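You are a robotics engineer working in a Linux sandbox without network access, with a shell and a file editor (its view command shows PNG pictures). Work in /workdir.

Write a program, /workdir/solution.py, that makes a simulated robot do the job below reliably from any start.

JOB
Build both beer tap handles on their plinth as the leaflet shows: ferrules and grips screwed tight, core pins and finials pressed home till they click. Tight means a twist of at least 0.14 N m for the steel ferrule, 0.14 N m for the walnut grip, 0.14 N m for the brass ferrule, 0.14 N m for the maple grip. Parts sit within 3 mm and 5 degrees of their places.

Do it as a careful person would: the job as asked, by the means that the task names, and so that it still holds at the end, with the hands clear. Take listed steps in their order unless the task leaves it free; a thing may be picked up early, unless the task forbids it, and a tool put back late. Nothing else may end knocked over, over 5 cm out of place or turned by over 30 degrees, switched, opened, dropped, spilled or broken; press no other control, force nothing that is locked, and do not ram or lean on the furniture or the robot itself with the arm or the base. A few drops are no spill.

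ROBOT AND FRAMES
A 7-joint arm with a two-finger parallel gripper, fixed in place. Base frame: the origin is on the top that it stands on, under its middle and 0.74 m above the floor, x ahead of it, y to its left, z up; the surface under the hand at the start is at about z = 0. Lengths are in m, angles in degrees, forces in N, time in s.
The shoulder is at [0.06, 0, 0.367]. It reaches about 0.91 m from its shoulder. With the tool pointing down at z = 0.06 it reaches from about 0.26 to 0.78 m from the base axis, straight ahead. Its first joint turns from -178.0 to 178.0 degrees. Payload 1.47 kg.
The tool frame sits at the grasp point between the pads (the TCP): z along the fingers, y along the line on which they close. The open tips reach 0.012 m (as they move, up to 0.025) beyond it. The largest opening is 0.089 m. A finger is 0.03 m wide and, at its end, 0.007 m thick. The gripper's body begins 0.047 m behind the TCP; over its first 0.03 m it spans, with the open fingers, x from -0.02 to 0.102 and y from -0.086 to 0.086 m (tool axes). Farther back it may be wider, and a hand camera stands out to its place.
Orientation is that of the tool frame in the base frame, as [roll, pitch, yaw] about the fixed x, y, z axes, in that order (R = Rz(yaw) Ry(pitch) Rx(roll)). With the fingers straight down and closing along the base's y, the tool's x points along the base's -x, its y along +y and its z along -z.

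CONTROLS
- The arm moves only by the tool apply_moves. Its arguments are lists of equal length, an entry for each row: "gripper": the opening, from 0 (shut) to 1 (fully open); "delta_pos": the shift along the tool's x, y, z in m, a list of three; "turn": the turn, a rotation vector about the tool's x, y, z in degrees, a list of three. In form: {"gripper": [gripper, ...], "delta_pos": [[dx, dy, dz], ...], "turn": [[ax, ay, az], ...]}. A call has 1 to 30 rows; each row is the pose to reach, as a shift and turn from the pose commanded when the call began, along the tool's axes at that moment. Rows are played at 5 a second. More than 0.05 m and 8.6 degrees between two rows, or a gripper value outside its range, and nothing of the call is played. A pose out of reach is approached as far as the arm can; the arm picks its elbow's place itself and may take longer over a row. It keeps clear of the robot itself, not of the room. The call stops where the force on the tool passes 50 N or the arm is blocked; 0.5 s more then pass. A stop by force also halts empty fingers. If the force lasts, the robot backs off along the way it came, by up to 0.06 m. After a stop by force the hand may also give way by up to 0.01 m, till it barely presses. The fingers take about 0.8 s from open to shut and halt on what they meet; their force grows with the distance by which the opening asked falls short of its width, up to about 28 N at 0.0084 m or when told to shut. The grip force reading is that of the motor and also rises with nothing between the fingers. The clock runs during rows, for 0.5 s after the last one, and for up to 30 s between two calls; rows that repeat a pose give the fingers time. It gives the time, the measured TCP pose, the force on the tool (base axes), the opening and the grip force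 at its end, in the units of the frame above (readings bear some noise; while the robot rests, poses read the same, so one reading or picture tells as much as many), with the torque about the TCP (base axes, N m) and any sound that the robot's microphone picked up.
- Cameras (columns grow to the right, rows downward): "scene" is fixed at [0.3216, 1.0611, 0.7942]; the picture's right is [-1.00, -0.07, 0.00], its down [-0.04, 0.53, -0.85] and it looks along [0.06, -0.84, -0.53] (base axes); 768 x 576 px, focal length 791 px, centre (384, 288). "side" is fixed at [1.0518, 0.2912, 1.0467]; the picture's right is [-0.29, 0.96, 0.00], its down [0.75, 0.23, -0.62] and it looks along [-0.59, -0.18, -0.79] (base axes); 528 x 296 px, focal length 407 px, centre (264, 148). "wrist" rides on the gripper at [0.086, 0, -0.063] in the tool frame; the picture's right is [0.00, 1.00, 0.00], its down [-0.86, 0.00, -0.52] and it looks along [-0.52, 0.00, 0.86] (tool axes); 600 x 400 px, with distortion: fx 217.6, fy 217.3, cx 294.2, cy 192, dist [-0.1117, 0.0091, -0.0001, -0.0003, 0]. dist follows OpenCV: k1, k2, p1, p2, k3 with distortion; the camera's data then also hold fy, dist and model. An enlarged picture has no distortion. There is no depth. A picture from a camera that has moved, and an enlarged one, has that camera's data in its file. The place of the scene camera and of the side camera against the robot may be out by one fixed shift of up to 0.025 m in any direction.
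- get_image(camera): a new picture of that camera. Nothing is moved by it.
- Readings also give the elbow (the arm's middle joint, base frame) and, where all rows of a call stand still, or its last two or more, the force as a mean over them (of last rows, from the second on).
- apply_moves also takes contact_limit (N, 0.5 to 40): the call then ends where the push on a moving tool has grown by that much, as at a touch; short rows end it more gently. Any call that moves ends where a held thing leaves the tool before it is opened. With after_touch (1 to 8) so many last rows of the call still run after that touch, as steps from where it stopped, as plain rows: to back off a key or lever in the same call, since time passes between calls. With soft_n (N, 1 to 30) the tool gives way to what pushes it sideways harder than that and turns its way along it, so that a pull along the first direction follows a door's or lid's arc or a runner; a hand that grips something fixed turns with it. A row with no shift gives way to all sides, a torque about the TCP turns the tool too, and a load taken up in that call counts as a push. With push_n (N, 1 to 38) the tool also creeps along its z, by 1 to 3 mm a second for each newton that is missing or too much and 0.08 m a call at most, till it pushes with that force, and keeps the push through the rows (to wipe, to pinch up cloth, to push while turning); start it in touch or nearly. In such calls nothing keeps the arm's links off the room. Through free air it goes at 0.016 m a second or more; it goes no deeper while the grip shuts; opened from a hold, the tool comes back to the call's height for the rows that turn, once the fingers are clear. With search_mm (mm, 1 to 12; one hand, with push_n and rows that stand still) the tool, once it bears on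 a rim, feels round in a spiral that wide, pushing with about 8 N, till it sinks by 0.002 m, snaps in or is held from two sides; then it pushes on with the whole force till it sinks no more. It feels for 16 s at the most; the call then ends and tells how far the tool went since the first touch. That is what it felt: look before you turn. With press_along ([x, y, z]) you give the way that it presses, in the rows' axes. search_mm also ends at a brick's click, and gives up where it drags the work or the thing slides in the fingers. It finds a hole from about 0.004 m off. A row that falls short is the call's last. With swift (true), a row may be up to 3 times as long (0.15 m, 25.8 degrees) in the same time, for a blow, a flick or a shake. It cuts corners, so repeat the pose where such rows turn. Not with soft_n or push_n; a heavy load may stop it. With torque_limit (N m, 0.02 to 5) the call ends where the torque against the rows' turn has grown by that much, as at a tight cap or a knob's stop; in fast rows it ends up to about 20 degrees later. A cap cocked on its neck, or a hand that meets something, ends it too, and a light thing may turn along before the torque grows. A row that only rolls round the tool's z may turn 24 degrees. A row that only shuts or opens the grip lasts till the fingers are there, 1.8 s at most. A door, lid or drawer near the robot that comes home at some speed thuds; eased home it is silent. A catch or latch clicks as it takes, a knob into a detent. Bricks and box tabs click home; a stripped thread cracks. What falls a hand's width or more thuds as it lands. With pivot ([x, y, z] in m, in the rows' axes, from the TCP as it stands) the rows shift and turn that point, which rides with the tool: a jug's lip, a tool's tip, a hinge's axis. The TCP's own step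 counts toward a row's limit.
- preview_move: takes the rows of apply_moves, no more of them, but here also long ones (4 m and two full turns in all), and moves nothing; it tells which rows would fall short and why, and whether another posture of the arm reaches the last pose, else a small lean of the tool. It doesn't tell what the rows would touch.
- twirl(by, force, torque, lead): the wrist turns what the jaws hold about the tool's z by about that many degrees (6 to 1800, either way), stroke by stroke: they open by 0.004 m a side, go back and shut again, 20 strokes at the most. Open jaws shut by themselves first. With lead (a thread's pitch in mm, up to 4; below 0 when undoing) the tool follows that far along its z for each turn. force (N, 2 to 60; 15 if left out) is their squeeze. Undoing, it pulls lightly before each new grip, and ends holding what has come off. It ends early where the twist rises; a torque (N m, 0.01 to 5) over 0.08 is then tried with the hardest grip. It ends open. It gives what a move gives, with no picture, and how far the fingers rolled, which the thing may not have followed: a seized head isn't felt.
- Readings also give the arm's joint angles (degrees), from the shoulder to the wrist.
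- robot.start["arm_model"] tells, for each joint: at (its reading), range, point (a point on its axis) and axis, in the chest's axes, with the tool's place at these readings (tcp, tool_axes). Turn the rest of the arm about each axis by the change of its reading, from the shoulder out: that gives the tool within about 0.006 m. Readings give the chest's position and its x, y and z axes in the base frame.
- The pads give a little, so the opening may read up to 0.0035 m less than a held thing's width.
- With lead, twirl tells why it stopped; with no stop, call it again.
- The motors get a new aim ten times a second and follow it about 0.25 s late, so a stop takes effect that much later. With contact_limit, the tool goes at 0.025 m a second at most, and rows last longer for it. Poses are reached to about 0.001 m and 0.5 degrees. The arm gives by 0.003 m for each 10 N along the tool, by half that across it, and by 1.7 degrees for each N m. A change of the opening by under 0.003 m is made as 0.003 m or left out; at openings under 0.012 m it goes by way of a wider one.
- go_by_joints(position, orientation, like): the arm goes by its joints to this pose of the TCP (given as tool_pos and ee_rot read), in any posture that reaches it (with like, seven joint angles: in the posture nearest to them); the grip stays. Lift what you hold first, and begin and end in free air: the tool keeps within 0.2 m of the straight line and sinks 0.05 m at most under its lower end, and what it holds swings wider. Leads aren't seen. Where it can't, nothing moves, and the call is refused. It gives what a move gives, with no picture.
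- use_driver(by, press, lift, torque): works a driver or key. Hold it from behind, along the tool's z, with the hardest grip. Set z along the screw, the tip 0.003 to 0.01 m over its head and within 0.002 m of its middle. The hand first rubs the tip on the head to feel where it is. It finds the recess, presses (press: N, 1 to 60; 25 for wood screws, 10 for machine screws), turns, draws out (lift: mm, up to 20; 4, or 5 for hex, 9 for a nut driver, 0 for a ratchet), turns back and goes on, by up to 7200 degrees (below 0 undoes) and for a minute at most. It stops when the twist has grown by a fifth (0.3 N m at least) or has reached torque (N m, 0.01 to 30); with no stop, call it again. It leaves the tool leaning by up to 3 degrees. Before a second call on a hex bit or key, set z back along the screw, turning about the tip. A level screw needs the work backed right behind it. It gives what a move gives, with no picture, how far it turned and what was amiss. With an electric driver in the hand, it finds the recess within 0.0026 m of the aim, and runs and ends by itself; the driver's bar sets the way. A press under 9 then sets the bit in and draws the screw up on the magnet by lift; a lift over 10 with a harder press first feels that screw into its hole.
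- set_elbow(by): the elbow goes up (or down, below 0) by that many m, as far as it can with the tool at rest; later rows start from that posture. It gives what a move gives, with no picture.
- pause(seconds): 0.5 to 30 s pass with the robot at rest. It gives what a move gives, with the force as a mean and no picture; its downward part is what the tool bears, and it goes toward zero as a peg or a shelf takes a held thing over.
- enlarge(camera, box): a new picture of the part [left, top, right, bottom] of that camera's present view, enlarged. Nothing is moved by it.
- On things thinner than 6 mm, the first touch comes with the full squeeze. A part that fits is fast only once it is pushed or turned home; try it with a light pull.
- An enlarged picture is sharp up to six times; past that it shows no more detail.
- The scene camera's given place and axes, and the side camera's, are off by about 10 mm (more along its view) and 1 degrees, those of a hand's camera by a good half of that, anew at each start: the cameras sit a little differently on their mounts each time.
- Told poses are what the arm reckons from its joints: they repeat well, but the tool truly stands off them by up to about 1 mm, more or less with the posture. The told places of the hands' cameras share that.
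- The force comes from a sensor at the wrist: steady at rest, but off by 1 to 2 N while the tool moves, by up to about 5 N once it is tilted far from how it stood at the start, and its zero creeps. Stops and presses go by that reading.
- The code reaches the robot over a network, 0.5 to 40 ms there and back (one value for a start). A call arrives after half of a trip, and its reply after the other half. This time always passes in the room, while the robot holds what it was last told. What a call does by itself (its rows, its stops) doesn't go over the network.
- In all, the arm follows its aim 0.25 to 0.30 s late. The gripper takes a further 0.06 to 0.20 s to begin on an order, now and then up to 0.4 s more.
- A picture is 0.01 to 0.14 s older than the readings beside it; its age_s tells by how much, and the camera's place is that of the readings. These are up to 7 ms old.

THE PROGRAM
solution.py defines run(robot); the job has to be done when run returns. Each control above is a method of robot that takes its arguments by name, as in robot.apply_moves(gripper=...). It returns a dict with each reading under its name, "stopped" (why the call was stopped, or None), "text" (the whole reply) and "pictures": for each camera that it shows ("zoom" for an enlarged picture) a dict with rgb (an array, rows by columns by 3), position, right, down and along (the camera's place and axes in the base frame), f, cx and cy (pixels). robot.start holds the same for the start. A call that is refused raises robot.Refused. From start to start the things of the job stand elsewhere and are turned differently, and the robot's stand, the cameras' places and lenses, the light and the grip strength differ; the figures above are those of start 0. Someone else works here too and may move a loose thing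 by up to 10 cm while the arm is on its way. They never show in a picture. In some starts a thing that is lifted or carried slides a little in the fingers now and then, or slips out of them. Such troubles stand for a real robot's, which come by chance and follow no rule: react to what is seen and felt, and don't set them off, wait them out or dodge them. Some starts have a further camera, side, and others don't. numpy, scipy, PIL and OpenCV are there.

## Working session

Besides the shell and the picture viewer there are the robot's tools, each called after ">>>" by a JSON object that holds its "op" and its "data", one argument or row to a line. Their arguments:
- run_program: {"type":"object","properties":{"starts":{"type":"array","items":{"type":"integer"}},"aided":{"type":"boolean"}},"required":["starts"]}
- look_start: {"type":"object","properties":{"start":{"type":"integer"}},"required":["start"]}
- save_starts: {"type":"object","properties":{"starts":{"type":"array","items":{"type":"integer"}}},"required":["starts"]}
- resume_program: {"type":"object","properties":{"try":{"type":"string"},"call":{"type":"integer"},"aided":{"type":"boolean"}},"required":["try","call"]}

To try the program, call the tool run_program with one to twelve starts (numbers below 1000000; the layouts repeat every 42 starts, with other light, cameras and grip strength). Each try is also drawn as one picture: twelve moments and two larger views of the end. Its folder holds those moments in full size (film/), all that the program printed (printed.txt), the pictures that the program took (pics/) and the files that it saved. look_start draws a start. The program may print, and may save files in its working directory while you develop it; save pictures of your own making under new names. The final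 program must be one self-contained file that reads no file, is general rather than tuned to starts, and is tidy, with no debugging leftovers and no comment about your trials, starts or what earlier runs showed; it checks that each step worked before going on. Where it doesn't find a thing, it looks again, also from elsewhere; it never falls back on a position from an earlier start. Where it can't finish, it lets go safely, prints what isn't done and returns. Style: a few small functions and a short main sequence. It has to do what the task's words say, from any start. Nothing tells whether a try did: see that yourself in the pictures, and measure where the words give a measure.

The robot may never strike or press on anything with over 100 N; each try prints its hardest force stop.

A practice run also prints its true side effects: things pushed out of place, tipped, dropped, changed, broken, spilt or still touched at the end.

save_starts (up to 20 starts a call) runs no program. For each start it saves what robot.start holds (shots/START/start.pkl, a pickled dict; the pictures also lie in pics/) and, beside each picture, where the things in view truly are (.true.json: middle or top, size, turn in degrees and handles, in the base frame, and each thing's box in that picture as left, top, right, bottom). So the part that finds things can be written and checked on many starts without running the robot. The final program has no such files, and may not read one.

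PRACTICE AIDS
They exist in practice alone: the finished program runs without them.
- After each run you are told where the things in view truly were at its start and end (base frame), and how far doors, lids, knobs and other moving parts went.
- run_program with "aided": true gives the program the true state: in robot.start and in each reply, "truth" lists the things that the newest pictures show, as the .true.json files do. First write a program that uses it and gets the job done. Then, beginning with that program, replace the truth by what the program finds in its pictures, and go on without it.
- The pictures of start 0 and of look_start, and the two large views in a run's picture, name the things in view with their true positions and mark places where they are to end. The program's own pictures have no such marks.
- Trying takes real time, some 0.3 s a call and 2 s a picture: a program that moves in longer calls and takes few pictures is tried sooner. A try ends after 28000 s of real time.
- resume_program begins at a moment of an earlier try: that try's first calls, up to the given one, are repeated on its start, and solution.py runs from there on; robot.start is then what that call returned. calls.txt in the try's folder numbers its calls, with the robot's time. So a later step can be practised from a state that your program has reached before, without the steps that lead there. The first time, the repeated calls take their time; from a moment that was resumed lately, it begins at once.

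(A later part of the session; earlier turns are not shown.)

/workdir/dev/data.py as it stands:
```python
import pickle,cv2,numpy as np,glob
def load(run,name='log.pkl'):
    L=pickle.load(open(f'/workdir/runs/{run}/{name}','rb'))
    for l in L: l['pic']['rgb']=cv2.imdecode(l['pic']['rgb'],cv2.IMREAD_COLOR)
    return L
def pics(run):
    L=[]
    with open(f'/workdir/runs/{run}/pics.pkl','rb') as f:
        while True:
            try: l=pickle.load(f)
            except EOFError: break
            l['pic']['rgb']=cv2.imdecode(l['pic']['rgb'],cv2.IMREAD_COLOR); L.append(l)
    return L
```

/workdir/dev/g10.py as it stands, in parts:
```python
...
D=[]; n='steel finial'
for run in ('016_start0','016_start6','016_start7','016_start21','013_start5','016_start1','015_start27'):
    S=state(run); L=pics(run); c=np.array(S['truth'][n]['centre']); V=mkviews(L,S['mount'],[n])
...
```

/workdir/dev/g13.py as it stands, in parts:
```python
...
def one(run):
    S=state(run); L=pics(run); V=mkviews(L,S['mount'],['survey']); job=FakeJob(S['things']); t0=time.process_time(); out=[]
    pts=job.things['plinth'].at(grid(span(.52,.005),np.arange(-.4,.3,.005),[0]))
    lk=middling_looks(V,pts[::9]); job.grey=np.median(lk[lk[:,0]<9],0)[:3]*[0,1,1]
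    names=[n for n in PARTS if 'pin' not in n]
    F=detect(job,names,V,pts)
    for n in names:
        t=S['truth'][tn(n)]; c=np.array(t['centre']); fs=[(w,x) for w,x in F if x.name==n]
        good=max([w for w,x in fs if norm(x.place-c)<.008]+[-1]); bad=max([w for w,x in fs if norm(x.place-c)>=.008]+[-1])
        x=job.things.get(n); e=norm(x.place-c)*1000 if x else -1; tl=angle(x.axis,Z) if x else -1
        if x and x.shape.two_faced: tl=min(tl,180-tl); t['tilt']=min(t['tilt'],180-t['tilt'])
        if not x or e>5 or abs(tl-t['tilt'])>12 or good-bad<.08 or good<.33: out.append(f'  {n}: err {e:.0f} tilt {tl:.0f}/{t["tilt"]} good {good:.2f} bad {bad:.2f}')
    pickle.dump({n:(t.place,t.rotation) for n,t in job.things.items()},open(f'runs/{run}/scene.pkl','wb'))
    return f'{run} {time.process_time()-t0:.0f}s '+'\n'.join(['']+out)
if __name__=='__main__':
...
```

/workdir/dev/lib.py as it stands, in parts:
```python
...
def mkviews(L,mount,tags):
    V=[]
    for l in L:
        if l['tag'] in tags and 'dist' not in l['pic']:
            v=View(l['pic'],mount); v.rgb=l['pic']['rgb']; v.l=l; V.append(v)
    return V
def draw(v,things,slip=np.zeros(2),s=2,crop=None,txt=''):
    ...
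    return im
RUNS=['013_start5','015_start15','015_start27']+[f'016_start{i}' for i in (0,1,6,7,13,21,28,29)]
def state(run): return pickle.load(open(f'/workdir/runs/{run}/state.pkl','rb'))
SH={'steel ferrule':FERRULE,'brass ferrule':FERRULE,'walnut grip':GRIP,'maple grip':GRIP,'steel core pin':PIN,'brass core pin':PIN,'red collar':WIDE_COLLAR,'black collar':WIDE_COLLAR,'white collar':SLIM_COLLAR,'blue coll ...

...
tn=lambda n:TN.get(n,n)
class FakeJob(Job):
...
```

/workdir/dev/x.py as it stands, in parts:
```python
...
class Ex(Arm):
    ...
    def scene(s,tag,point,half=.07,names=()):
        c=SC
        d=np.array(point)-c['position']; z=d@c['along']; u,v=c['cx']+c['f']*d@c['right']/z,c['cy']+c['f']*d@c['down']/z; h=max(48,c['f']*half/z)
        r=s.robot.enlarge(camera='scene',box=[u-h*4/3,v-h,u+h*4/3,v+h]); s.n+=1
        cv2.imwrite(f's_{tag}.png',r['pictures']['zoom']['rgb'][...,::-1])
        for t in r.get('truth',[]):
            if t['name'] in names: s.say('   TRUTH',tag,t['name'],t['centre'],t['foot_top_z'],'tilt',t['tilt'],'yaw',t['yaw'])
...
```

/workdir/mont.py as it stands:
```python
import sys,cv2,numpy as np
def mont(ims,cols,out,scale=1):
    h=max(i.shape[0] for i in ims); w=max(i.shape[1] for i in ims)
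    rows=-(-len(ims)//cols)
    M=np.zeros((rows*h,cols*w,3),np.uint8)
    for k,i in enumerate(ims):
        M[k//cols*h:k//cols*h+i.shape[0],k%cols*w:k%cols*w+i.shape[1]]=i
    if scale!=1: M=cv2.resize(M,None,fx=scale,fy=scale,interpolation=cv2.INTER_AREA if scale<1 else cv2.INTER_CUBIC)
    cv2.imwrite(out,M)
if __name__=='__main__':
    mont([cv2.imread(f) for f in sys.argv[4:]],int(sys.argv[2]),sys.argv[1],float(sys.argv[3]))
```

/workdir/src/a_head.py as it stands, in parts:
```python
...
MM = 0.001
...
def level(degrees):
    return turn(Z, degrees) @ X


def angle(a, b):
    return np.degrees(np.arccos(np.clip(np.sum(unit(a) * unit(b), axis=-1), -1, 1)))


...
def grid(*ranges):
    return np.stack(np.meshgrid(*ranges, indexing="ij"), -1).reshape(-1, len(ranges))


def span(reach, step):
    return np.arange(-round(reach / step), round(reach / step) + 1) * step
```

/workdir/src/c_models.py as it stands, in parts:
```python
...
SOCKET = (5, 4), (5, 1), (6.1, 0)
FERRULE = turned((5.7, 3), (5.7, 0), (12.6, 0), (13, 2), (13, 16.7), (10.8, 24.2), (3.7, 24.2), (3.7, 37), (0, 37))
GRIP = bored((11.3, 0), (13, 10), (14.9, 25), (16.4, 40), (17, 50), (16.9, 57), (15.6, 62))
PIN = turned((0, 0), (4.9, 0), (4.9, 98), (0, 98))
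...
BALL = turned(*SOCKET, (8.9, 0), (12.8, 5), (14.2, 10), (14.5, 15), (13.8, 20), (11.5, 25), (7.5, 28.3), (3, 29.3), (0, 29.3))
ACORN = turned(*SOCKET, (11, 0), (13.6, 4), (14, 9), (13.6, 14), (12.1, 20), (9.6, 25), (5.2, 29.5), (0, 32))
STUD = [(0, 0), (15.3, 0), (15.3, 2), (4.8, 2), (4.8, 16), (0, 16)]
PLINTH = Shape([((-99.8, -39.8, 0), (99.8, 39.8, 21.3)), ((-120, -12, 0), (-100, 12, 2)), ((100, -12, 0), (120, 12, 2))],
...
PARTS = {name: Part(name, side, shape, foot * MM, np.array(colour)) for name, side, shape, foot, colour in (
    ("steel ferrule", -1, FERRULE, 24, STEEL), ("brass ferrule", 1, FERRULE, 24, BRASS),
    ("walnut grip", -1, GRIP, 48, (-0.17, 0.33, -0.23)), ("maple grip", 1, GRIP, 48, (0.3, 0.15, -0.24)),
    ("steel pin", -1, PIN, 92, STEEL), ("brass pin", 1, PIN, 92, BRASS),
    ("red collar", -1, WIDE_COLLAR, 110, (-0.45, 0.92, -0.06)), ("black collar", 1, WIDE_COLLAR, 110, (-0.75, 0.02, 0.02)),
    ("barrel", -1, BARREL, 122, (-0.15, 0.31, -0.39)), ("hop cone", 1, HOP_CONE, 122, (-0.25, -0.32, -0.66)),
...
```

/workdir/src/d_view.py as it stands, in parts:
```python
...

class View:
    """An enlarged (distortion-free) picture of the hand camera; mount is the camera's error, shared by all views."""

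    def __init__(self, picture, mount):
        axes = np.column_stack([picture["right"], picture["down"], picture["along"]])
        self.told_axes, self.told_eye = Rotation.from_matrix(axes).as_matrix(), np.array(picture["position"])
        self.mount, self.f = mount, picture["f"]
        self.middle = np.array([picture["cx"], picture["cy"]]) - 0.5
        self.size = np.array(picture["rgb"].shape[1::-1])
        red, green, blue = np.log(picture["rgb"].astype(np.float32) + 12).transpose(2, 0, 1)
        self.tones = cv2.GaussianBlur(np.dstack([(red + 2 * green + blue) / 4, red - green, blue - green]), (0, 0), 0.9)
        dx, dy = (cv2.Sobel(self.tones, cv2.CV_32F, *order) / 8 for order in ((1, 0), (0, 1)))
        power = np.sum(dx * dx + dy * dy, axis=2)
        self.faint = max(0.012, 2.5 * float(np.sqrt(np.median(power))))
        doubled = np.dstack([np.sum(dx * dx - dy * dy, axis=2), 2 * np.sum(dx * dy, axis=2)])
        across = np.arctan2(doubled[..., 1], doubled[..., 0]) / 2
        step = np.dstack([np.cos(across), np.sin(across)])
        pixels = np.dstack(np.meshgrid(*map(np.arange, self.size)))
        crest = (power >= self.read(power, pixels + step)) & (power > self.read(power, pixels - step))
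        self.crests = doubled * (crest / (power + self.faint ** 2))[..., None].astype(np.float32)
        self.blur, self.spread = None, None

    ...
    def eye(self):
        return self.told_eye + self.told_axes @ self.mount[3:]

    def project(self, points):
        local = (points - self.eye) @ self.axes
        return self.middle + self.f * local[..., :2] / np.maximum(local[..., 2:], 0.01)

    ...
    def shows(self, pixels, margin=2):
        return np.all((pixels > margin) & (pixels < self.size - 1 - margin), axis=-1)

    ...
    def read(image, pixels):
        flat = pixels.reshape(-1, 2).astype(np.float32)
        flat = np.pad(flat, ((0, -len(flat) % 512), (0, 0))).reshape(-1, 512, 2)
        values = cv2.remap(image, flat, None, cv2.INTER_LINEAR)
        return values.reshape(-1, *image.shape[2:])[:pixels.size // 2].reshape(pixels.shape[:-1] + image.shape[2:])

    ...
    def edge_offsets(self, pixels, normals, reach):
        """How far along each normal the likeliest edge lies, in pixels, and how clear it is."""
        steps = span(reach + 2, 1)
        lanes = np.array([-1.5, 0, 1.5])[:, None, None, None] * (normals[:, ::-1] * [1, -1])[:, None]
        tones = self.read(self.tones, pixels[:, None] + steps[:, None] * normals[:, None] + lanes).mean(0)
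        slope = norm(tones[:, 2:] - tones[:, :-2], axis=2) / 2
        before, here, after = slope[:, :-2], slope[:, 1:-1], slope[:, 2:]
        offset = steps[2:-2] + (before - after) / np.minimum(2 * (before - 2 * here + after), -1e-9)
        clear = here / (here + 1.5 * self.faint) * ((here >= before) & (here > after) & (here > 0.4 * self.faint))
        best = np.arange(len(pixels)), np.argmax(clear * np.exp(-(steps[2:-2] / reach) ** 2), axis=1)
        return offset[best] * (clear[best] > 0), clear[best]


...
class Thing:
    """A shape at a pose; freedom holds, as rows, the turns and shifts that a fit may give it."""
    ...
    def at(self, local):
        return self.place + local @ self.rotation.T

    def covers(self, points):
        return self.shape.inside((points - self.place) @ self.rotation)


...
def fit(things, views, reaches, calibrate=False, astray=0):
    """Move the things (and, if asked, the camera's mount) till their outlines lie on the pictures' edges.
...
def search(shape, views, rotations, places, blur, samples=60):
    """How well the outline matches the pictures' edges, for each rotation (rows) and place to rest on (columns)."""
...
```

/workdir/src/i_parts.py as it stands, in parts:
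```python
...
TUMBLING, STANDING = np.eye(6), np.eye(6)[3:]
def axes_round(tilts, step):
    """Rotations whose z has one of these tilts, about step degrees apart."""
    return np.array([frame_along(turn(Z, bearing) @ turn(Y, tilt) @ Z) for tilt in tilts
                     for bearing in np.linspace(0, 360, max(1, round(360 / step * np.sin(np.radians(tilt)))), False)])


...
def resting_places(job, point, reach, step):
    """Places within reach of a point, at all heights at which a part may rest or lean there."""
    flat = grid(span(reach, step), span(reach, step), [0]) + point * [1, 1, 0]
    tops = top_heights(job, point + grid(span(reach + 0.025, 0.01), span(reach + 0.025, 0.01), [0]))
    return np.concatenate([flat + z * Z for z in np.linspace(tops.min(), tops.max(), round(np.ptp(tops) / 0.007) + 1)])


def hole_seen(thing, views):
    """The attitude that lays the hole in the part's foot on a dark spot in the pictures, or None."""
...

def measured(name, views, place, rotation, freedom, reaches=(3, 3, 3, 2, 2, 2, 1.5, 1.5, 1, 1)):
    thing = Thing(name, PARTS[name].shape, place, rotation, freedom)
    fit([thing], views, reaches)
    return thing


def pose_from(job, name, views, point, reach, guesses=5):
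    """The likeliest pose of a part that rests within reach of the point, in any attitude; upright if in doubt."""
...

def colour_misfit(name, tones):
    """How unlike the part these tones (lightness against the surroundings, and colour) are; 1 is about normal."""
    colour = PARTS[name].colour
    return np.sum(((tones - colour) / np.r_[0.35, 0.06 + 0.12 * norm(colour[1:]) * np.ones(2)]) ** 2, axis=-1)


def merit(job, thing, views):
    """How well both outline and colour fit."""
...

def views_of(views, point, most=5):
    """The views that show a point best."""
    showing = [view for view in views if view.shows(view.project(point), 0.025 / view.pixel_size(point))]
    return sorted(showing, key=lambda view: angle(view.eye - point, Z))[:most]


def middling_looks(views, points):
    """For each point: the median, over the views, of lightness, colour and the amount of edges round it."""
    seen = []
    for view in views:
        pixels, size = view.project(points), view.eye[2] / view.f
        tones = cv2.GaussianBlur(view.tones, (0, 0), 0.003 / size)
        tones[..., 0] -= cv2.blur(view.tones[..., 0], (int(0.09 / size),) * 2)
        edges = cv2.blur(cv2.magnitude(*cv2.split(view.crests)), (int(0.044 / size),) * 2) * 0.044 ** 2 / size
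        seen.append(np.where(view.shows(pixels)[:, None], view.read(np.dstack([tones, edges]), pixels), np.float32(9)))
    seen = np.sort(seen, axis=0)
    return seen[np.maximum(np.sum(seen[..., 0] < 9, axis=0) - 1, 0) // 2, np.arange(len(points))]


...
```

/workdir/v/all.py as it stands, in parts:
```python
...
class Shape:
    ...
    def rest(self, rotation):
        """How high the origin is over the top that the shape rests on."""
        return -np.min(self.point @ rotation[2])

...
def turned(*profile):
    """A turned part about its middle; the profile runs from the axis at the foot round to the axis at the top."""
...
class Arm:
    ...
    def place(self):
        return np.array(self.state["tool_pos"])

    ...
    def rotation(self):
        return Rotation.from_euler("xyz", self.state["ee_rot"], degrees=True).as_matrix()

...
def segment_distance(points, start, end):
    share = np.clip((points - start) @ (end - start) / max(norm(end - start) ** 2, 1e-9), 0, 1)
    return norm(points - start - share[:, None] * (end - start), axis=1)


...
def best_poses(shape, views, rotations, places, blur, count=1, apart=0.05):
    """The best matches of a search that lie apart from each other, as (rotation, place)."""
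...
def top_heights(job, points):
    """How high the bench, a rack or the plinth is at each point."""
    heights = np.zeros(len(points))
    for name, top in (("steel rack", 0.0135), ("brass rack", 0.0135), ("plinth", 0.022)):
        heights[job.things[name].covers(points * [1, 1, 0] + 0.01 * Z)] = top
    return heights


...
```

```bash
cd /workdir && kill -- -$(cat /tmp/bash_jobs.1000/3fbfd1e57abc/pid); cat > dev/g14.py <<'E'
from lib import *
import warnings; warnings.simplefilter('ignore')
ims=[]
for run in ('016_start6','016_start13','015_start27','016_start1'):
    S=state(run); L=pics(run); V=mkviews(L,S['mount'],['survey']); job=FakeJob(S['things'])
    xs,ys=span(.48,.002),np.arange(-.34,.26,.002); pl=job.things['plinth']
    pts=pl.at(grid(xs,ys,[0])); top=top_heights(job,pts); p0=pts+np.outer(top,Z); p1=p0+.014*Z
    iso=[];hp=[]
    for v in V:
        size=v.eye[2]/v.f
        g=lambda a,s:cv2.GaussianBlur(a,(0,0),s/size)
        e=g(cv2.magnitude(*cv2.split(v.crests)),.009)-cv2.magnitude(*cv2.split(g(v.crests,.009)))
        px=v.project(p1); iso.append(np.where(v.shows(px),v.read(e,px)/size*MM,np.nan))
        px=v.project(p0); t=v.tones[...,0]; hp.append(np.where(v.shows(px),v.read(g(t,.0015)-g(t,.008),px),np.nan))
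    iso=np.nanmedian(iso,0).reshape(len(xs),-1); hp=np.array(hp)
    par=np.nan_to_num(np.nanmedian(abs(hp-np.nanmean(hp,0)),0)).reshape(len(xs),-1); par=cv2.GaussianBlur(par,(0,0),3)
    for m,k in((np.nan_to_num(iso),3000),(par,5000)):
        im=cv2.cvtColor(np.clip(m*k,0,255).astype(np.uint8).T[::-1].copy(),cv2.COLOR_GRAY2BGR)
        for n in ('steel ferrule','steel finial','black collar','white collar'):
            q=(np.array(S['truth'][n]['centre'])-pl.place)@pl.rotation; cv2.circle(im,(int((q[0]+.48)/.002),int((.26-q[1])/.002)),16,(0,0,255) if 'steel' in n else (255,100,0),1)
        ims.append(im)
mont(ims,2,'v/a.png',1.2)
E
time python3 dev/g14.py
```

```text
real	0m6.878s
user	0m9.580s
sys	0m0.373s
```

View /workdir/v/a.png

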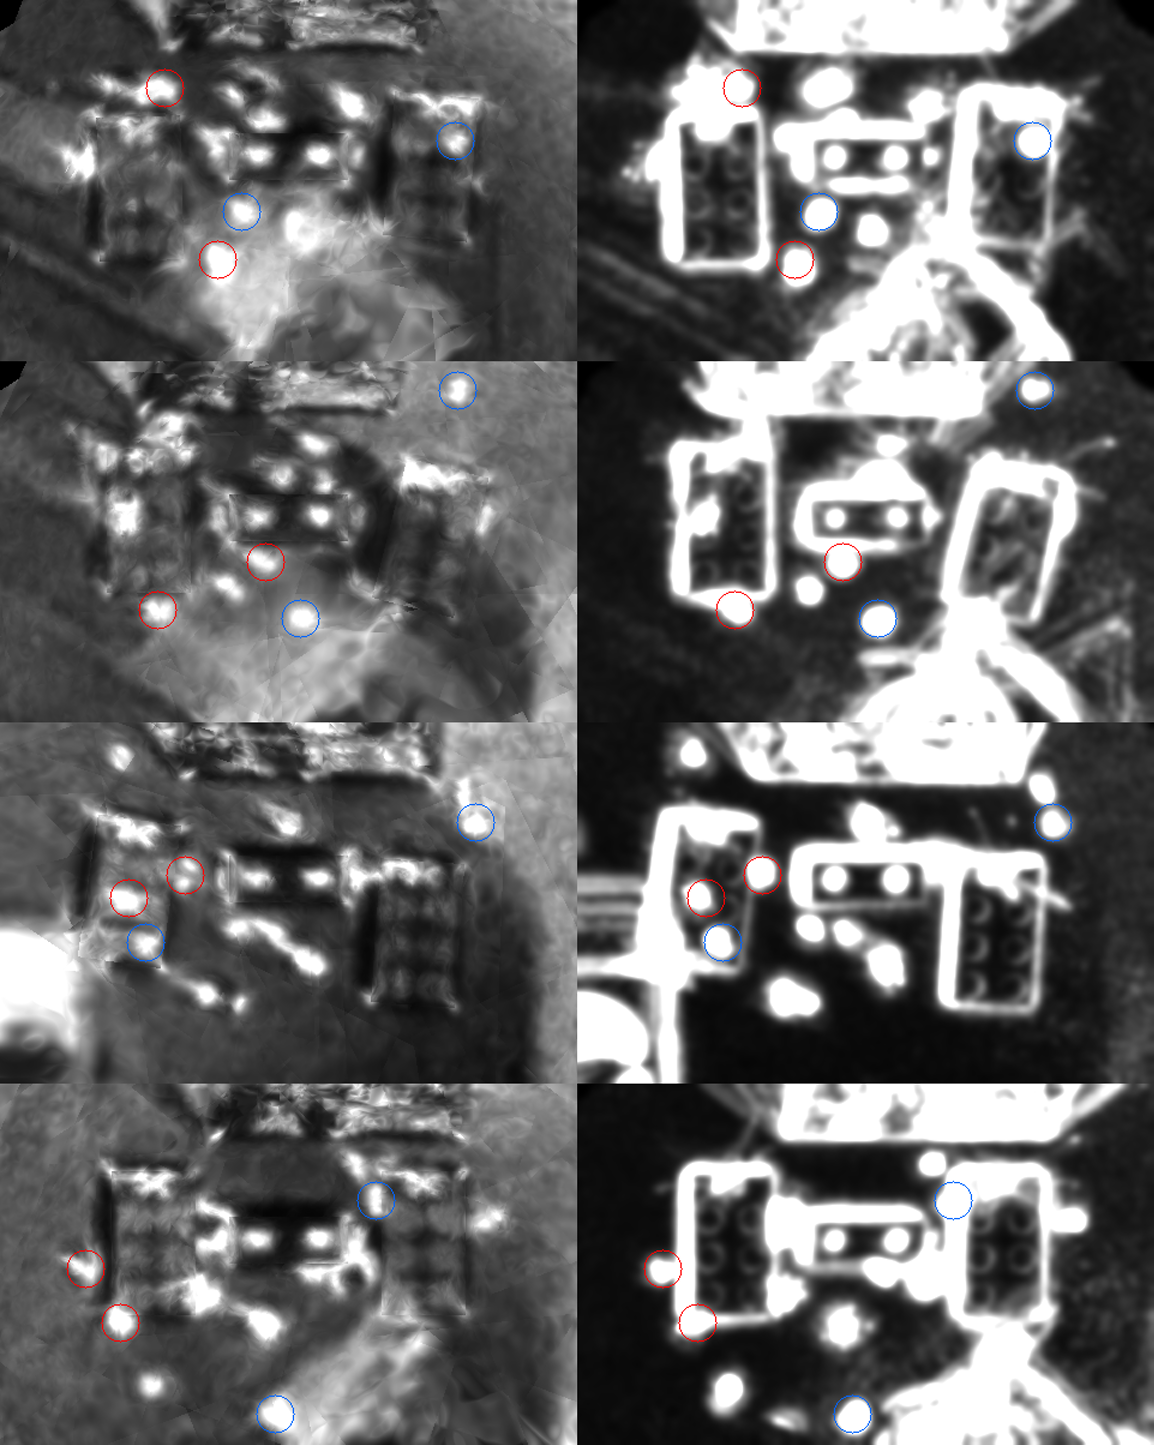

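```bash
cd /workdir && python3 - <<'E'
p='src/i_parts.py'; s=open(p).read()
s=s[:s.index("def middling_looks")]+'''def median_of_seen(values):
    """The median over the first axis, of those values that are not nan."""
    middle = np.maximum(np.isfinite(values).sum(0, keepdims=True) - 1, 0) // 2
    return np.nan_to_num(np.take_along_axis(np.sort(values, axis=0), middle, axis=0)[0])


def blob_maps(views, points):
    """For points on a top: the tones just above them, and how surely something small stands there.

    A thing has edges that run all ways, and unlike a shadow it hides a different piece of the top from each view.
    """
    seen = np.full((len(views), len(points), 5), np.nan, np.float32)
    for view, values in zip(views, seen):
        size = view.eye[2] / view.f
        soft = functools.partial(cv2.GaussianBlur, ksize=(0, 0))
        clear = view.crests * cv2.magnitude(*cv2.split(view.crests))[..., None]
        curved = soft(cv2.magnitude(*cv2.split(clear)), sigmaX=0.009 / size)
        curved -= cv2.magnitude(*cv2.split(soft(clear, sigmaX=0.009 / size)))
        tones = soft(view.tones, sigmaX=0.002 / size)
        detail = tones[..., 0] - soft(view.tones[..., 0], sigmaX=0.008 / size)
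        tones[..., 0] -= cv2.blur(view.tones[..., 0], (int(0.09 / size),) * 2)
        pixels = view.project(points + 0.016 * Z)
        shown = view.shows(pixels, 8)
        values[shown, :4] = view.read(np.dstack([tones, curved * np.float32(MM / size)]), pixels[shown])
        values[shown, 4] = view.read(detail, view.project(points[shown]))
    looks = median_of_seen(seen)
    return looks[:, :3], looks[:, 3], np.nanmean(np.r_[abs(seen[..., 4] - looks[:, 4]), [0 * looks[:, 4]]], axis=0)


def peaks(points, values, count):
    """The highest points of a map that lie apart from each other."""
    values, found = values.copy(), []
    while len(found) < count and values.max() > (0.3 * found[0][1] if found else 0):
        found.append((points[values.argmax()], values.max()))
        values[norm((points - found[-1][0])[:, :2], axis=1) < 0.025] = 0
    return [point for point, _ in found]


def open_ground(job, points):
    """Which points are on the bench and not taken up by something that is known."""
    local = (points - job.things["plinth"].place) @ job.things["plinth"].rotation
    free = (np.hypot(abs(local[:, 0]) - 0.052, local[:, 1]) > 0.022) & (norm(points[:, :2], axis=1) > 0.105)
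    free &= (local[:, 0] < 0.52) & (local[:, 1] > -0.41) & (local[:, 1] < 0.32) & ~job.things["leaflet foot"].covers(points + MM * Z)
    for thing in job.things.values():
        if thing.name in PARTS:
            ends = thing.at(np.outer([-1, 1], Z) * max(thing.shape.length / 2 - 0.012, 0))
            free &= segment_distance(points * [1, 1, 0], *ends * [1, 1, 0]) > thing.shape.radius + 0.006
    return free


def detect(job, names, views, middle, reach):
    """Find the named parts within reach of a point; each thing seen goes to the part that it fits best."""
    for name in names:
        job.things.pop(name, None)
    steps, step = [span(r, 0.004) for r in reach], 0.004
    points = middle * [1, 1, 0] + grid(*steps, [0]) @ job.things["plinth"].rotation.T
    points[:, 2] = top_heights(job, points)
    tones, curved, parallax = blob_maps(views, points)
    sheet = len(steps[0]), len(steps[1])
    blob = curved * np.minimum(ndimage.gaussian_filter(parallax.reshape(sheet), 0.006 / step).ravel() / 0.04, 1) ** 2
    job.grey = np.median(tones[curved > 0], axis=0) * [0, 1, 1] if reach[0] > 0.3 else job.grey
    found = []
    for colourful in (True, False):
        free = open_ground(job, points)
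        for name in (name for name in names if (norm(PARTS[name].colour[1:]) > 0.1) == colourful):
            likeness = np.exp(-colour_misfit(name, tones - job.grey) / 4).reshape(sheet)
            for spot in peaks(points, blob * free * ndimage.gaussian_filter(likeness, 0.006 / step).ravel(), 6):
                near = views_of(views, spot)
                if len(near) > 1:
                    thing = pose_from(job, name, near, spot, max(0.012, PARTS[name].shape.length / 2 - 0.004), 3)
                    found.append((merit(job, thing, near), thing))
        for worth, thing in sorted(found, key=lambda pair: -pair[0]):
            if worth > 0.15 and thing.name not in job.things and open_ground(job, thing.place[None] * [1, 1, 0])[0]:
                job.things[thing.name] = thing
    return found
'''
open(p,'w').write(s)
p='dev/g13.py'; s=open(p).read()
i=s.index("    pts=job"); j=s.index("    names=")
s=s[:i]+s[j:]
s=s.replace("detect(job,names,V,pts)","detect(job,names,V,job.things['plinth'].at(np.array([0,-.05,0])),(.52,.35))").replace("f'{run} {","f'{run} {len(F)} {")
open(p,'w').write(s)
E
export OMP_NUM_THREADS=1 OPENBLAS_NUM_THREADS=1; time timeout 500 python3 dev/g13.py
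```

```text
013_start5 50 53s 
  brass ferrule: err 3 tilt 100/90 good 0.38 bad 0.33
015_start15 51 50s 
  steel ferrule: err 276 tilt 89/90 good 0.34 bad 0.34
  brass ferrule: err 12 tilt 173/90 good -1.00 bad 0.31
  steel finial: err 207 tilt 0/0 good 0.34 bad 0.37
  brass finial: err 1 tilt 70/90 good 0.54 bad 0.37
015_start27 53 51s 
  steel ferrule: err 2 tilt 92/90 good 0.29 bad 0.33
  brass ferrule: err 4 tilt 88/90 good 0.42 bad 0.47
  steel finial: err 3 tilt 0/0 good 0.37 bad 0.55
016_start0 50 59s 
  steel ferrule: err 2 tilt 90/90 good 0.33 bad 0.29
  brass ferrule: err 2 tilt 90/90 good 0.42 bad 0.41
016_start1 51 62s 
  steel finial: err 1 tilt 0/0 good 0.44 bad 0.41
016_start6 49 60s 
  steel ferrule: err 3 tilt 102/90 good 0.31 bad 0.30
  brass ferrule: err 2 tilt 93/90 good 0.30 bad 0.37
  steel finial: err 2 tilt 0/113 good 0.43 bad 0.52
016_start7 50 60s 
  brass ferrule: err 1 tilt 90/90 good 0.40 bad 0.41
016_start13 51 62s 
  steel ferrule: err 1 tilt 87/90 good 0.23 bad 0.23
  brass ferrule: err 2 tilt 85/90 good 0.32 bad 0.32
  steel finial: err 1 tilt 0/0 good 0.36 bad 0.47
  brass finial: err 3 tilt 0/0 good 0.43 bad 0.39
016_start21 46 60s 
  steel ferrule: err 3 tilt 88/90 good 0.30 bad 0.28
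  brass ferrule: err 3 tilt 99/90 good 0.33 bad 0.34
  steel finial: err 2 tilt 0/0 good 0.38 bad 0.54
016_start28 49 52s 
  steel ferrule: err 12 tilt 116/90 good -1.00 bad 0.30
  brass ferrule: err 1 tilt 93/90 good 0.31 bad 0.35
  steel finial: err 6 tilt 0/0 good 0.35 bad 0.28
016_start29 51 59s 
  steel ferrule: err 2 tilt 88/90 good 0.29 bad 0.28
  brass ferrule: err 2 tilt 75/78 good 0.40 bad 0.57
  maple grip: err 159 tilt 88/85 good -1.00 bad 0.35
real	5m50.077s
user	10m36.975s
sys	0m0.549s
```

```bash
cd /workdir && cat > dev/g15.py <<'E'
from lib import *
from multiprocessing import Pool
G=[['steel ferrule','steel finial','white collar','black collar'],['brass ferrule','brass finial'],['maple grip']]
def one(run):
    S=state(run); L=pics(run); job=FakeJob(S['things']); out=[]; rng=np.random.default_rng(0)
    job.grey=np.median(np.concatenate([v.tones[::9,::9].reshape(-1,3) for v in mkviews(L,S['mount'],['survey'])[::2]]),0)*[0,1,1]
    for g in G:
        for n in g:
            V=mkviews(L,S['mount'],[n]); c=np.array(S['truth'][n]['centre'])
            if not V: continue
            for m in g:
                t=pose_from(job,m,V,c,.009,4); out.append((n,m,merit(job,t,V),t.evidence,run))
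            for k in range(2):
                p=c+.04*level(rng.uniform(0,360)); m=g[k%len(g)]
                if min(norm((p-x['centre'])[:2]) for q,x in S['truth'].items() if 'rack' not in q)<.035 or not open_ground(job,p[None]*[1,1,0])[0]: continue
                t=pose_from(job,m,V,p,.012,4); out.append(('nothing',m,merit(job,t,V),t.evidence,run))
    return out
if __name__=='__main__':
    cv2.setNumThreads(1)
    R=sum(Pool(2).map(one,RUNS),[])
    for g in G:
        for m in g:
            for n in g+['nothing']:
                a=np.array([r[2:4] for r in R if r[:2]==(n,m)])
                if len(a) and (n==m or a[:,0].max()>.15): print(f'{m:14} on {n:14}',np.sort(a[:,0]).round(2),'ev',a[:,1].min().round(),a[:,1].max().round())
E
export OMP_NUM_THREADS=1 OPENBLAS_NUM_THREADS=1; time timeout 500 python3 dev/g15.py
```

```text
steel ferrule  on steel ferrule  [0.35 0.45 0.46 0.48 0.49 0.52 0.52 0.53 0.53 0.56 0.57] ev 11.0 42.0
steel ferrule  on steel finial   [0.2  0.23 0.24 0.27 0.27 0.28 0.29 0.29 0.31 0.31 0.36] ev -12.0 10.0
steel ferrule  on white collar   [0.15 0.15 0.15 0.18 0.2  0.21 0.24 0.27 0.27 0.27 0.29] ev -17.0 5.0
steel ferrule  on black collar   [-0.07  0.01  0.01  0.07  0.1   0.14  0.16  0.18  0.21  0.22  0.3 ] ev -25.0 8.0
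steel ferrule  on nothing        [-0.27 -0.25 -0.13 -0.1  -0.08 -0.05 -0.02  0.01  0.02  0.02  0.03  0.03  0.04  0.04  0.04  0.05  0.05  0.06  0.07  0.07  0.08  0.09  0.09  0.1   0.1   0.12  0.12  0.13  0.13  0.13  0.14  0.14  0.15
  0.16  0.17  0.19  0.19  0.21  0.23  0.25  0.25  0.26  0.29] ev -42.0 1.0
steel finial   on steel ferrule  [0.12 0.15 0.16 0.17 0.21 0.25 0.26 0.29 0.3  0.31 0.33] ev -19.0 3.0
steel finial   on steel finial   [0.43 0.44 0.52 0.54 0.62 0.64 0.65 0.66 0.7  0.73 0.75] ev 12.0 69.0
steel finial   on white collar   [0.2  0.24 0.26 0.26 0.26 0.28 0.32 0.33 0.34 0.34 0.45] ev -6.0 19.0
steel finial   on black collar   [-0.02  0.02  0.16  0.19  0.2   0.23  0.24  0.25  0.27  0.29  0.31] ev -6.0 12.0
white collar   on steel ferrule  [0.08 0.12 0.13 0.15 0.16 0.16 0.18 0.21 0.23 0.27 0.32] ev -14.0 8.0
white collar   on steel finial   [0.15 0.18 0.19 0.19 0.21 0.22 0.23 0.27 0.28 0.31 0.35] ev -15.0 15.0
white collar   on white collar   [0.61 0.69 0.76 0.78 0.79 0.8  0.8  0.81 0.81 0.82 0.82] ev 53.0 74.0
white collar   on black collar   [-0.13 -0.03  0.02  0.09  0.14  0.14  0.14  0.23  0.28  0.31  0.37] ev 5.0 39.0
black collar   on steel ferrule  [-0.12 -0.02  0.    0.02  0.03  0.09  0.13  0.16  0.18  0.18  0.21] ev -22.0 3.0
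black collar   on steel finial   [-0.01  0.    0.04  0.08  0.1   0.13  0.13  0.15  0.16  0.22  0.25] ev -24.0 2.0
black collar   on white collar   [-0.12 -0.03  0.    0.01  0.02  0.03  0.04  0.05  0.11  0.2   0.29] ev 1.0 31.0
black collar   on black collar   [0.59 0.61 0.65 0.71 0.73 0.73 0.74 0.75 0.78 0.78 0.81] ev 46.0 78.0
brass ferrule  on brass ferrule  [0.3  0.37 0.44 0.5  0.5  0.51 0.51 0.56 0.58 0.62 0.64] ev 4.0 51.0
brass ferrule  on brass finial   [0.16 0.29 0.33 0.35 0.38 0.38 0.38 0.39 0.4  0.4  0.46] ev -15.0 24.0
brass finial   on brass ferrule  [0.26 0.28 0.32 0.35 0.35 0.36 0.38 0.38 0.38 0.42 0.48] ev 0.0 17.0
brass finial   on brass finial   [0.57 0.66 0.67 0.69 0.69 0.72 0.73 0.75 0.75 0.75 0.75] ev 31.0 40.0
maple grip     on maple grip     [0.64 0.67 0.71 0.71 0.73 0.74 0.74 0.76 0.78 0.79 0.82] ev 67.0 93.0
maple grip     on nothing        [-0.21 -0.21 -0.2  -0.2  -0.17 -0.14 -0.12 -0.1  -0.06 -0.02  0.01  0.05  0.05  0.08  0.08  0.12  0.18  0.19  0.21  0.27] ev -37.0 12.0
real	0m51.443s
user	1m32.964s
sys	0m1.205s
```

```bash
cd /workdir && cat > dev/g10.py <<'E'
from lib import *
cv2.setNumThreads(1)
D=[]
for run in RUNS:
  S=state(run); L=pics(run); job=FakeJob(S['things'])
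  for n in ('steel ferrule','brass ferrule'):
    c=np.array(S['truth'][n]['centre']); V=mkviews(L,S['mount'],[n])
    t=pose_from(job,n,V,c,.006,3); D.append((t,V,S['truth'][n]['tilt']))
def mk(p): return turned((p[0],4),(p[0],1),(p[1],0),(p[2],0),(p[3],p[4]),(p[5],p[6]),(p[7],p[8]),(p[9],p[8]),(p[9],p[10]),(0,p[10]))
def cost(p,keep=False):
    sh=mk(p); s=0
    for t,V,tt in D:
        u=Thing(n,sh,t.place,t.rotation,t.freedom); fit([u],V,[1.5,1] if not keep else [2,2,1.5,1.5,1,1]); s+=u.score
        if keep: t.place,t.rotation,t.shape,t.score=u.place,u.rotation,sh,u.score
    return s/len(D)
p=np.array([5,6.1,12.6,13,2,13,16.7,10.8,24.2,3.7,37]); cost(p,True); best=cost(p); print(best)
for step in (.5,.3,.2):
    for i in range(len(p)):
        for sg in (1,-1):
            while True:
                q=p.copy(); q[i]+=sg*step*(2 if i in(4,6) else 1); c=cost(q)
                if c>best+.001: p,best=q,c
                else: break
    cost(p,True); best=cost(p); print(p.round(1),best)
print([(round(angle(t.axis,Z)),tt,round(float(t.score),2)) for t,V,tt in D])
D.sort(key=lambda d:d[0].score)
mont([draw(v,[t],s=3,crop=.026) for t,V,_ in D[:4]+D[-2:] for v in V],4,'v/a.png',.75)
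E
time python3 dev/g10.py
```

```text
0.5133419317354503
[ 5.   6.1 12.1 13.   2.  13.  16.7 10.8 24.2  3.2 37. ] 0.5490782849735213
[ 5.   6.1 12.1 13.   2.  13.  16.7 10.8 23.9  3.2 36.7] 0.5572165869001627
[ 5.   6.1 12.1 13.   2.  13.  16.7 10.8 23.9  3.2 36.7] 0.5572153462783332
[(90, 90, 0.57), (90, 90, 0.67), (90, 90, 0.54), (90, 90, 0.71), (89, 90, 0.48), (89, 90, 0.69), (89, 90, 0.55), (149, 90, 0.3), (141, 142, 0.52), (89, 90, 0.38), (93, 90, 0.4), (90, 90, 0.59), (90, 90, 0.58), (90, 90, 0.72), (90, 90, 0.49), (90, 90, 0.59), (90, 90, 0.48), (90, 90, 0.64), (90, 90, 0.61), (90, 90, 0.63), (90, 90, 0.54), (78, 78, 0.66)]
real	0m20.777s
user	0m20.609s
sys	0m0.348s
```

View /workdir/v/a.png

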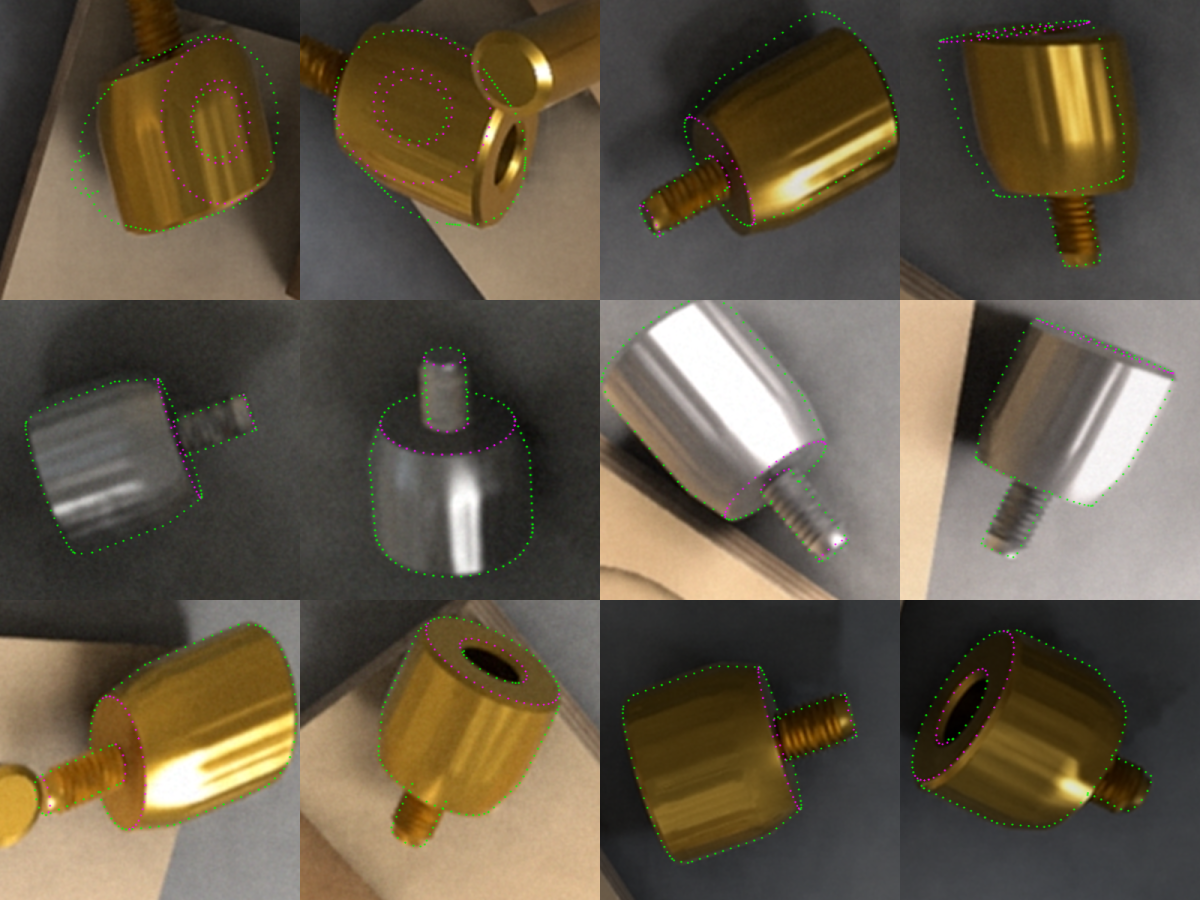

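```bash
cd /workdir && python3 - <<'E'
p='src/c_models.py'; s=open(p).read()
i=s.index("FERRULE ="); j=s.index("GRIP =")
s=s[:i]+"FERRULE = turned(*SOCKET, (12.1, 0), (13, 1.2), (13, 16.7), (10.8, 24), (3.2, 24), (3.2, 36.8), (0, 36.8))\n"+s[j:]
open(p,'w').write(s)
p='src/i_parts.py'; s=open(p).read()
i=s.index("def measured("); j=s.index("def colour_misfit")
s=s[:i]+'''def measured(name, views, place, rotation, freedom):
    """The part fitted near this pose; a search in fine steps gets the fit off gleams and shadows."""
    thing = Thing(name, PARTS[name].shape, place, rotation, freedom)
    fit([thing], views, [3, 3, 2, 2])
    places = thing.place - thing.shape.rest(thing.rotation) * Z + grid(*[span(0.004, 0.001)] * 2, span(0.003, 0.0015))
    thing.place = best_poses(thing.shape, views, [thing.rotation], places, 0.7 * MM)[0][1]
    fit([thing], views, [2, 2, 1.5, 1.5, 1, 1])
    return thing


def pose_from(job, name, views, point, reach, guesses=6):
    """The likeliest pose of a part that rests within reach of the point, in any attitude; upright if in doubt."""
    shape = PARTS[name].shape
    tilts = (0, 22, 45, 68, 90, 112, 135, 158, 180)[:1 if shape is BALL else 5 if shape.two_faced else 9]
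    rotations, places = axes_round(tilts, min(15, 0.7 / shape.length)), resting_places(job, point, reach, 0.002)
    scores = search(shape, views, rotations, places, 1.3 * MM, 50)
    poses = [(places[j] + shape.rest(rotation) * Z, rotation) for j, rotation in zip(scores.argmax(1), rotations)]
    upright = measured(name, views, *poses[0], STANDING)
    if shape is BALL:
        rotation = hole_seen(upright, views)
        return upright if rotation is None else measured(name, views, upright.place, rotation, TUMBLING)
    best, things = scores.max(1), []
    while len(things) < guesses and best.max() > 0.7 * scores.max():
        i = best.argmax()
        best[angle(rotations[:, :, 2], rotations[i, :, 2]) < 21] = -1
        things.append(measured(name, views, *poses[i], TUMBLING))
    other = max(things + [upright], key=lambda thing: thing.evidence)
    return other if other.evidence > upright.evidence + 8 + 0.1 * abs(upright.evidence) else upright


'''+s[j:]
open(p,'w').write(s)
p='src/d_view.py'; s=open(p).read()
s=s.replace("        dx, dy = (cv2.Sobel(self.tones, cv2.CV_32F, *order) / 8 for","        dx, dy = (cv2.Sobel(self.tones, cv2.CV_32F, *order) * (TONE_WEIGHTS / 8) for")
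s=s.replace("slope = norm(tones[:, 2:] - tones[:, :-2], axis=2) / 2","slope = norm((tones[:, 2:] - tones[:, :-2]) * TONE_WEIGHTS, axis=2) / 2")
s=s.replace("class View:","TONE_WEIGHTS = np.float32([1, 1, 1])\n\n\nclass View:")
open(p,'w').write(s)
E
cat > dev/g7.py <<'E'
from lib import *
from multiprocessing import Pool
TONE_WEIGHTS[1:]=float(sys.argv[1])
def one(run):
    S=state(run); L=pics(run); out=[]; job=FakeJob(S['things']); rng=np.random.default_rng(1)
    for n in PARTS:
        if 'pin' in n: continue
        V=mkviews(L,S['mount'],[tn(n)])
        if not V: continue
        t=S['truth'][tn(n)]; c=np.array(t['centre']); t0=time.time(); sh=PARTS[n].shape
        b=pose_from(job,n,V,c+rng.uniform(-.006,.006,3),.012); bt=angle(b.axis,Z); tt=t['tilt']
        if sh.two_faced: tt,bt=min(tt,180-tt),min(bt,180-bt)
        out.append([run,n,(b.place-c)*1000,bt,tt,b.score,time.time()-t0]); job.things[n]=b
    m=np.median([o[2] for o in out],0)
    for o in out: o[2]-=m
    for n,side in(('steel pin','steel rack'),('brass pin','brass rack')): job.things[n]=Thing(n,PIN,job.things[side].at(np.array([0,.098,.063])),np.eye(3))
    pickle.dump({n:(t.place,t.rotation) for n,t in job.things.items()},open(f'runs/{run}/scene.pkl','wb'))
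    return out
if __name__=='__main__':
    cv2.setNumThreads(1)
    R=sum(Pool(2).map(one,RUNS),[])
    for r in R:
        if abs(r[3]-r[4])>6 or norm(r[2])>2.5 or r[5]<.42: print(r[0][4:],r[1],r[2].round(1),round(r[3]),r[4],round(r[5],2))
    print('score',np.mean([r[5] for r in R]).round(3),'err',np.mean([norm(r[2]) for r in R]).round(2),'t',np.mean([r[6] for r in R]).round(2))
E
export OMP_NUM_THREADS=1 OPENBLAS_NUM_THREADS=1; python3 dev/g7.py 2;  python3 dev/g7.py 1
```

```text
start6 steel ferrule [0.  0.4 1. ] 91 90 0.33
start13 steel finial [ 0.1  0.  -0.8] 0 0 0.39
start21 steel ferrule [-0.1 -0.  -0.3] 90 90 0.41
start21 brass finial [-0.8  0.7 -3.9] 0 0 0.8
score 0.7 err 0.86 t 0.61
start6 steel ferrule [0.1 0.4 1. ] 91 90 0.39
start21 brass finial [-0.7  0.7 -3.8] 0 0 0.76
score 0.713 err 0.82 t 0.65
```

```bash
cd /workdir && python3 - <<'E'
p='src/d_view.py'; s=open(p).read()
s=s.replace(" * (TONE_WEIGHTS / 8) for"," / 8 for").replace("norm((tones[:, 2:] - tones[:, :-2]) * TONE_WEIGHTS, axis=2)","norm(tones[:, 2:] - tones[:, :-2], axis=2)").replace("TONE_WEIGHTS = np.float32([1, 1, 1])\n\n\n","")
open(p,'w').write(s)
p='dev/g7.py'; s=open(p).read(); s=s.replace("TONE_WEIGHTS[1:]=float(sys.argv[1])\n",""); open(p,'w').write(s)
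p='src/i_parts.py'; s=open(p).read()
i=s.index("def views_of(")
s=s[:i]+'''def open_ground(job, points):
    """Which points are on the bench and not taken up by the studs, the leaflet, the robot or a known part."""
    flat = points * [1, 1, 0]
    x, y, _ = ((flat - job.things["plinth"].place) @ job.things["plinth"].rotation).T
    free = (np.hypot(abs(x) - STUD_OFFSET, y) > 0.022) & (x < 0.52) & (y > -0.41) & (y < 0.32)
    free &= (norm(flat, axis=1) > 0.11) & ~job.things["leaflet foot"].covers(flat + MM * Z)
    for thing in (job.things[name] for name in PARTS if name in job.things):
        ends = thing.at(np.outer([-1, 1], Z) * max(thing.shape.length / 2 - 0.012, 0))
        free &= segment_distance(flat, *ends * [1, 1, 0]) > thing.shape.radius + 0.006
    return free


def median_of_seen(values):
    """The median over the first axis, of those values that are not nan."""
    middle = np.maximum(np.isfinite(values).sum(0, keepdims=True) - 1, 0) // 2
    return np.nan_to_num(np.take_along_axis(np.sort(values, axis=0), middle, axis=0)[0])


class Survey:
    """Maps of a piece of the bench: its tones, and how surely something small stands at each point.

    A thing has edges that run all ways, and unlike a shadow it hides a different piece of the top from each view.
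    """

    def __init__(self, job, views, middle, reach):
        steps = [span(half, 0.004) for half in reach]
        self.job, self.views, self.sheet = job, views, [len(row) for row in steps]
        self.points = middle * [1, 1, 0] + grid(*steps, [0]) @ job.things["plinth"].rotation.T
        self.points[:, 2] = top_heights(job, self.points)
        seen = np.array([self.sample(view) for view in views])
        looks = median_of_seen(seen)
        parallax = np.nansum(abs(seen[..., 4] - looks[:, 4]), axis=0) / (np.isfinite(seen[..., 4]).sum(0) + 0.5)
        self.tones, self.blob = looks[:, :3], looks[:, 3] * np.minimum(self.smooth(parallax) / 0.04, 1) ** 2

    def smooth(self, values):
        return ndimage.gaussian_filter(values.reshape(self.sheet), 1.5).ravel()

    def sample(self, view):
        """For each point: three tones and the curved edges just above it, and the fine detail right at it."""
        size = view.eye[2] / view.f
        fine, middling, coarse = (functools.partial(cv2.GaussianBlur, ksize=(0, 0), sigmaX=width / size)
                                  for width in (0.002, 0.008, 0.025))
        clear = view.crests * norm(view.crests, axis=2, keepdims=True)
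        curved = (middling(norm(clear, axis=2)) - norm(middling(clear), axis=2)) * np.float32(MM / size)
        tones, light = fine(view.tones), view.tones[..., 0]
        detail = view.read(tones[..., 0] - middling(light), view.project(self.points))
        tones[..., 0] -= coarse(light)
        pixels = view.project(self.points + 0.016 * Z)
        values = np.column_stack([view.read(np.dstack([tones, curved]), pixels), detail])
        return np.where(view.shows(pixels, 8)[:, None], values, np.float32("nan"))

    def spots(self, name, count=10):
        """Places where the part may be, the likeliest first."""
        shape, found = PARTS[name].shape, []
        tilts = (0,) if shape is BALL else (90,) if shape is PIN else (0, 90) if shape is GRIP else (0, 45, 90)
        values = self.blob * open_ground(self.job, self.points)
        values *= self.smooth(np.exp(-colour_misfit(name, self.tones - self.job.grey) / 4))
        highest = values.max()
        while len(found) < count and values.max() > 0.1 * highest:
            peak, height = self.points[values.argmax()], values.max() / highest
            values[norm(self.points - peak, axis=1) < 0.025] = 0
            views = [view for view in self.views if view.shows(view.project(peak), 20)]
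            views = sorted(views, key=lambda view: angle(view.eye - peak, Z))[:5]
            places = resting_places(self.job, peak, max(0.009, shape.length / 2 - 0.006), 0.003)
            scores = search(shape, views, axes_round(tilts, min(30, 1 / shape.length)), places, 2 * MM, 40).max(0)
            found.append((scores.max() + 0.1 * np.log(height), places[scores.argmax()] + 0.015 * Z))
        return [spot for _, spot in sorted(found, key=lambda pair: -pair[0])]
'''
open(p,'w').write(s)
p='src/c_models.py'; s=open(p).read()
s=s.replace("STUD = [","STUD_OFFSET = 0.052\nSTUD = ["); open(p,'w').write(s)
E
cat > dev/g13.py <<'E'
from lib import *
from multiprocessing import Pool
ORDER=['red collar','blue collar','hop cone','walnut grip','barrel','brass finial','brass ferrule','maple grip','black collar','white collar','steel finial','steel ferrule']
def one(run):
    S=state(run); L=pics(run); V=mkviews(L,S['mount'],['survey']); job=FakeJob(S['things']); t0=time.process_time(); out=[]
    sc=FakeJob(pickle.load(open(f'runs/{run}/scene.pkl','rb'))).things
    sv=Survey(job,V,job.things['plinth'].at(np.array([0,-.05,0])),(.52,.35)); job.grey=np.median(sv.tones[sv.blob>0],0)*[0,1,1]
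    for n in('steel pin','brass pin'): job.things[n]=sc[n]
    for n in ORDER:
        sp=sv.spots(n); d=[norm((p-sc[n].place)[:2]) for p in sp]; k=next((i for i,x in enumerate(d) if x<.012),None)
        if k!=0 or d[k]>.007: out.append(f'{n}: rank {k}/{len(d)} d={min(d)*1000:.0f}'+('' if not k else ' after '+str([next((m for m in PARTS if norm((sc[m].place-p)[:2])<.02),'-') for p in sp[:k]])))
        job.things[n]=sc[n]
    return f'{run} {time.process_time()-t0:.0f}s '+' | '.join(out)
if __name__=='__main__':
    cv2.setNumThreads(1)
    for o in Pool(2).imap(one,sys.argv[1:] or RUNS): print(o,flush=True)
E
export OMP_NUM_THREADS=1 OPENBLAS_NUM_THREADS=1; time timeout 500 python3 dev/g13.py; python3 - <<'E'
import pickle,numpy as np
s=pickle.load(open('/workdir/shots/0/start.pkl','rb'))
print([(j['range'],np.round(j['point'],3).tolist()) for j in (s['arm_model']['joints'] if isinstance(s['arm_model'],dict) and 'joints' in s['arm_model'] else s['arm_model'])] if 1 else 0)
E
```

```text
013_start5 23s 
015_start15 18s steel finial: rank 1/10 d=2 after ['steel ferrule'] | steel ferrule: rank 1/10 d=7 after ['-']
015_start27 17s steel ferrule: rank 1/10 d=5 after ['-']
016_start0 24s brass ferrule: rank 0/5 d=10
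016_start1 19s steel finial: rank 1/10 d=2 after ['steel ferrule'] | steel ferrule: rank 1/10 d=7 after ['-']
016_start6 21s 
016_start7 18s steel finial: rank 5/10 d=5 after ['steel ferrule', 'steel ferrule', '-', 'steel finial', '-']
016_start13 17s walnut grip: rank 3/10 d=1 after ['barrel', 'barrel', 'barrel'] | steel ferrule: rank 2/10 d=3 after ['white collar', '-']
016_start21 17s steel ferrule: rank 1/10 d=2 after ['-']
016_start28 17s steel ferrule: rank None/10 d=13
016_start29 16s steel ferrule: rank 2/10 d=1 after ['-', '-']
real	1m52.976s
user	3m37.208s
sys	0m1.275s
Traceback (most recent call last):
  File "<stdin>", line 3, in <module>
TypeError: string indices must be integers, not 'str'
```

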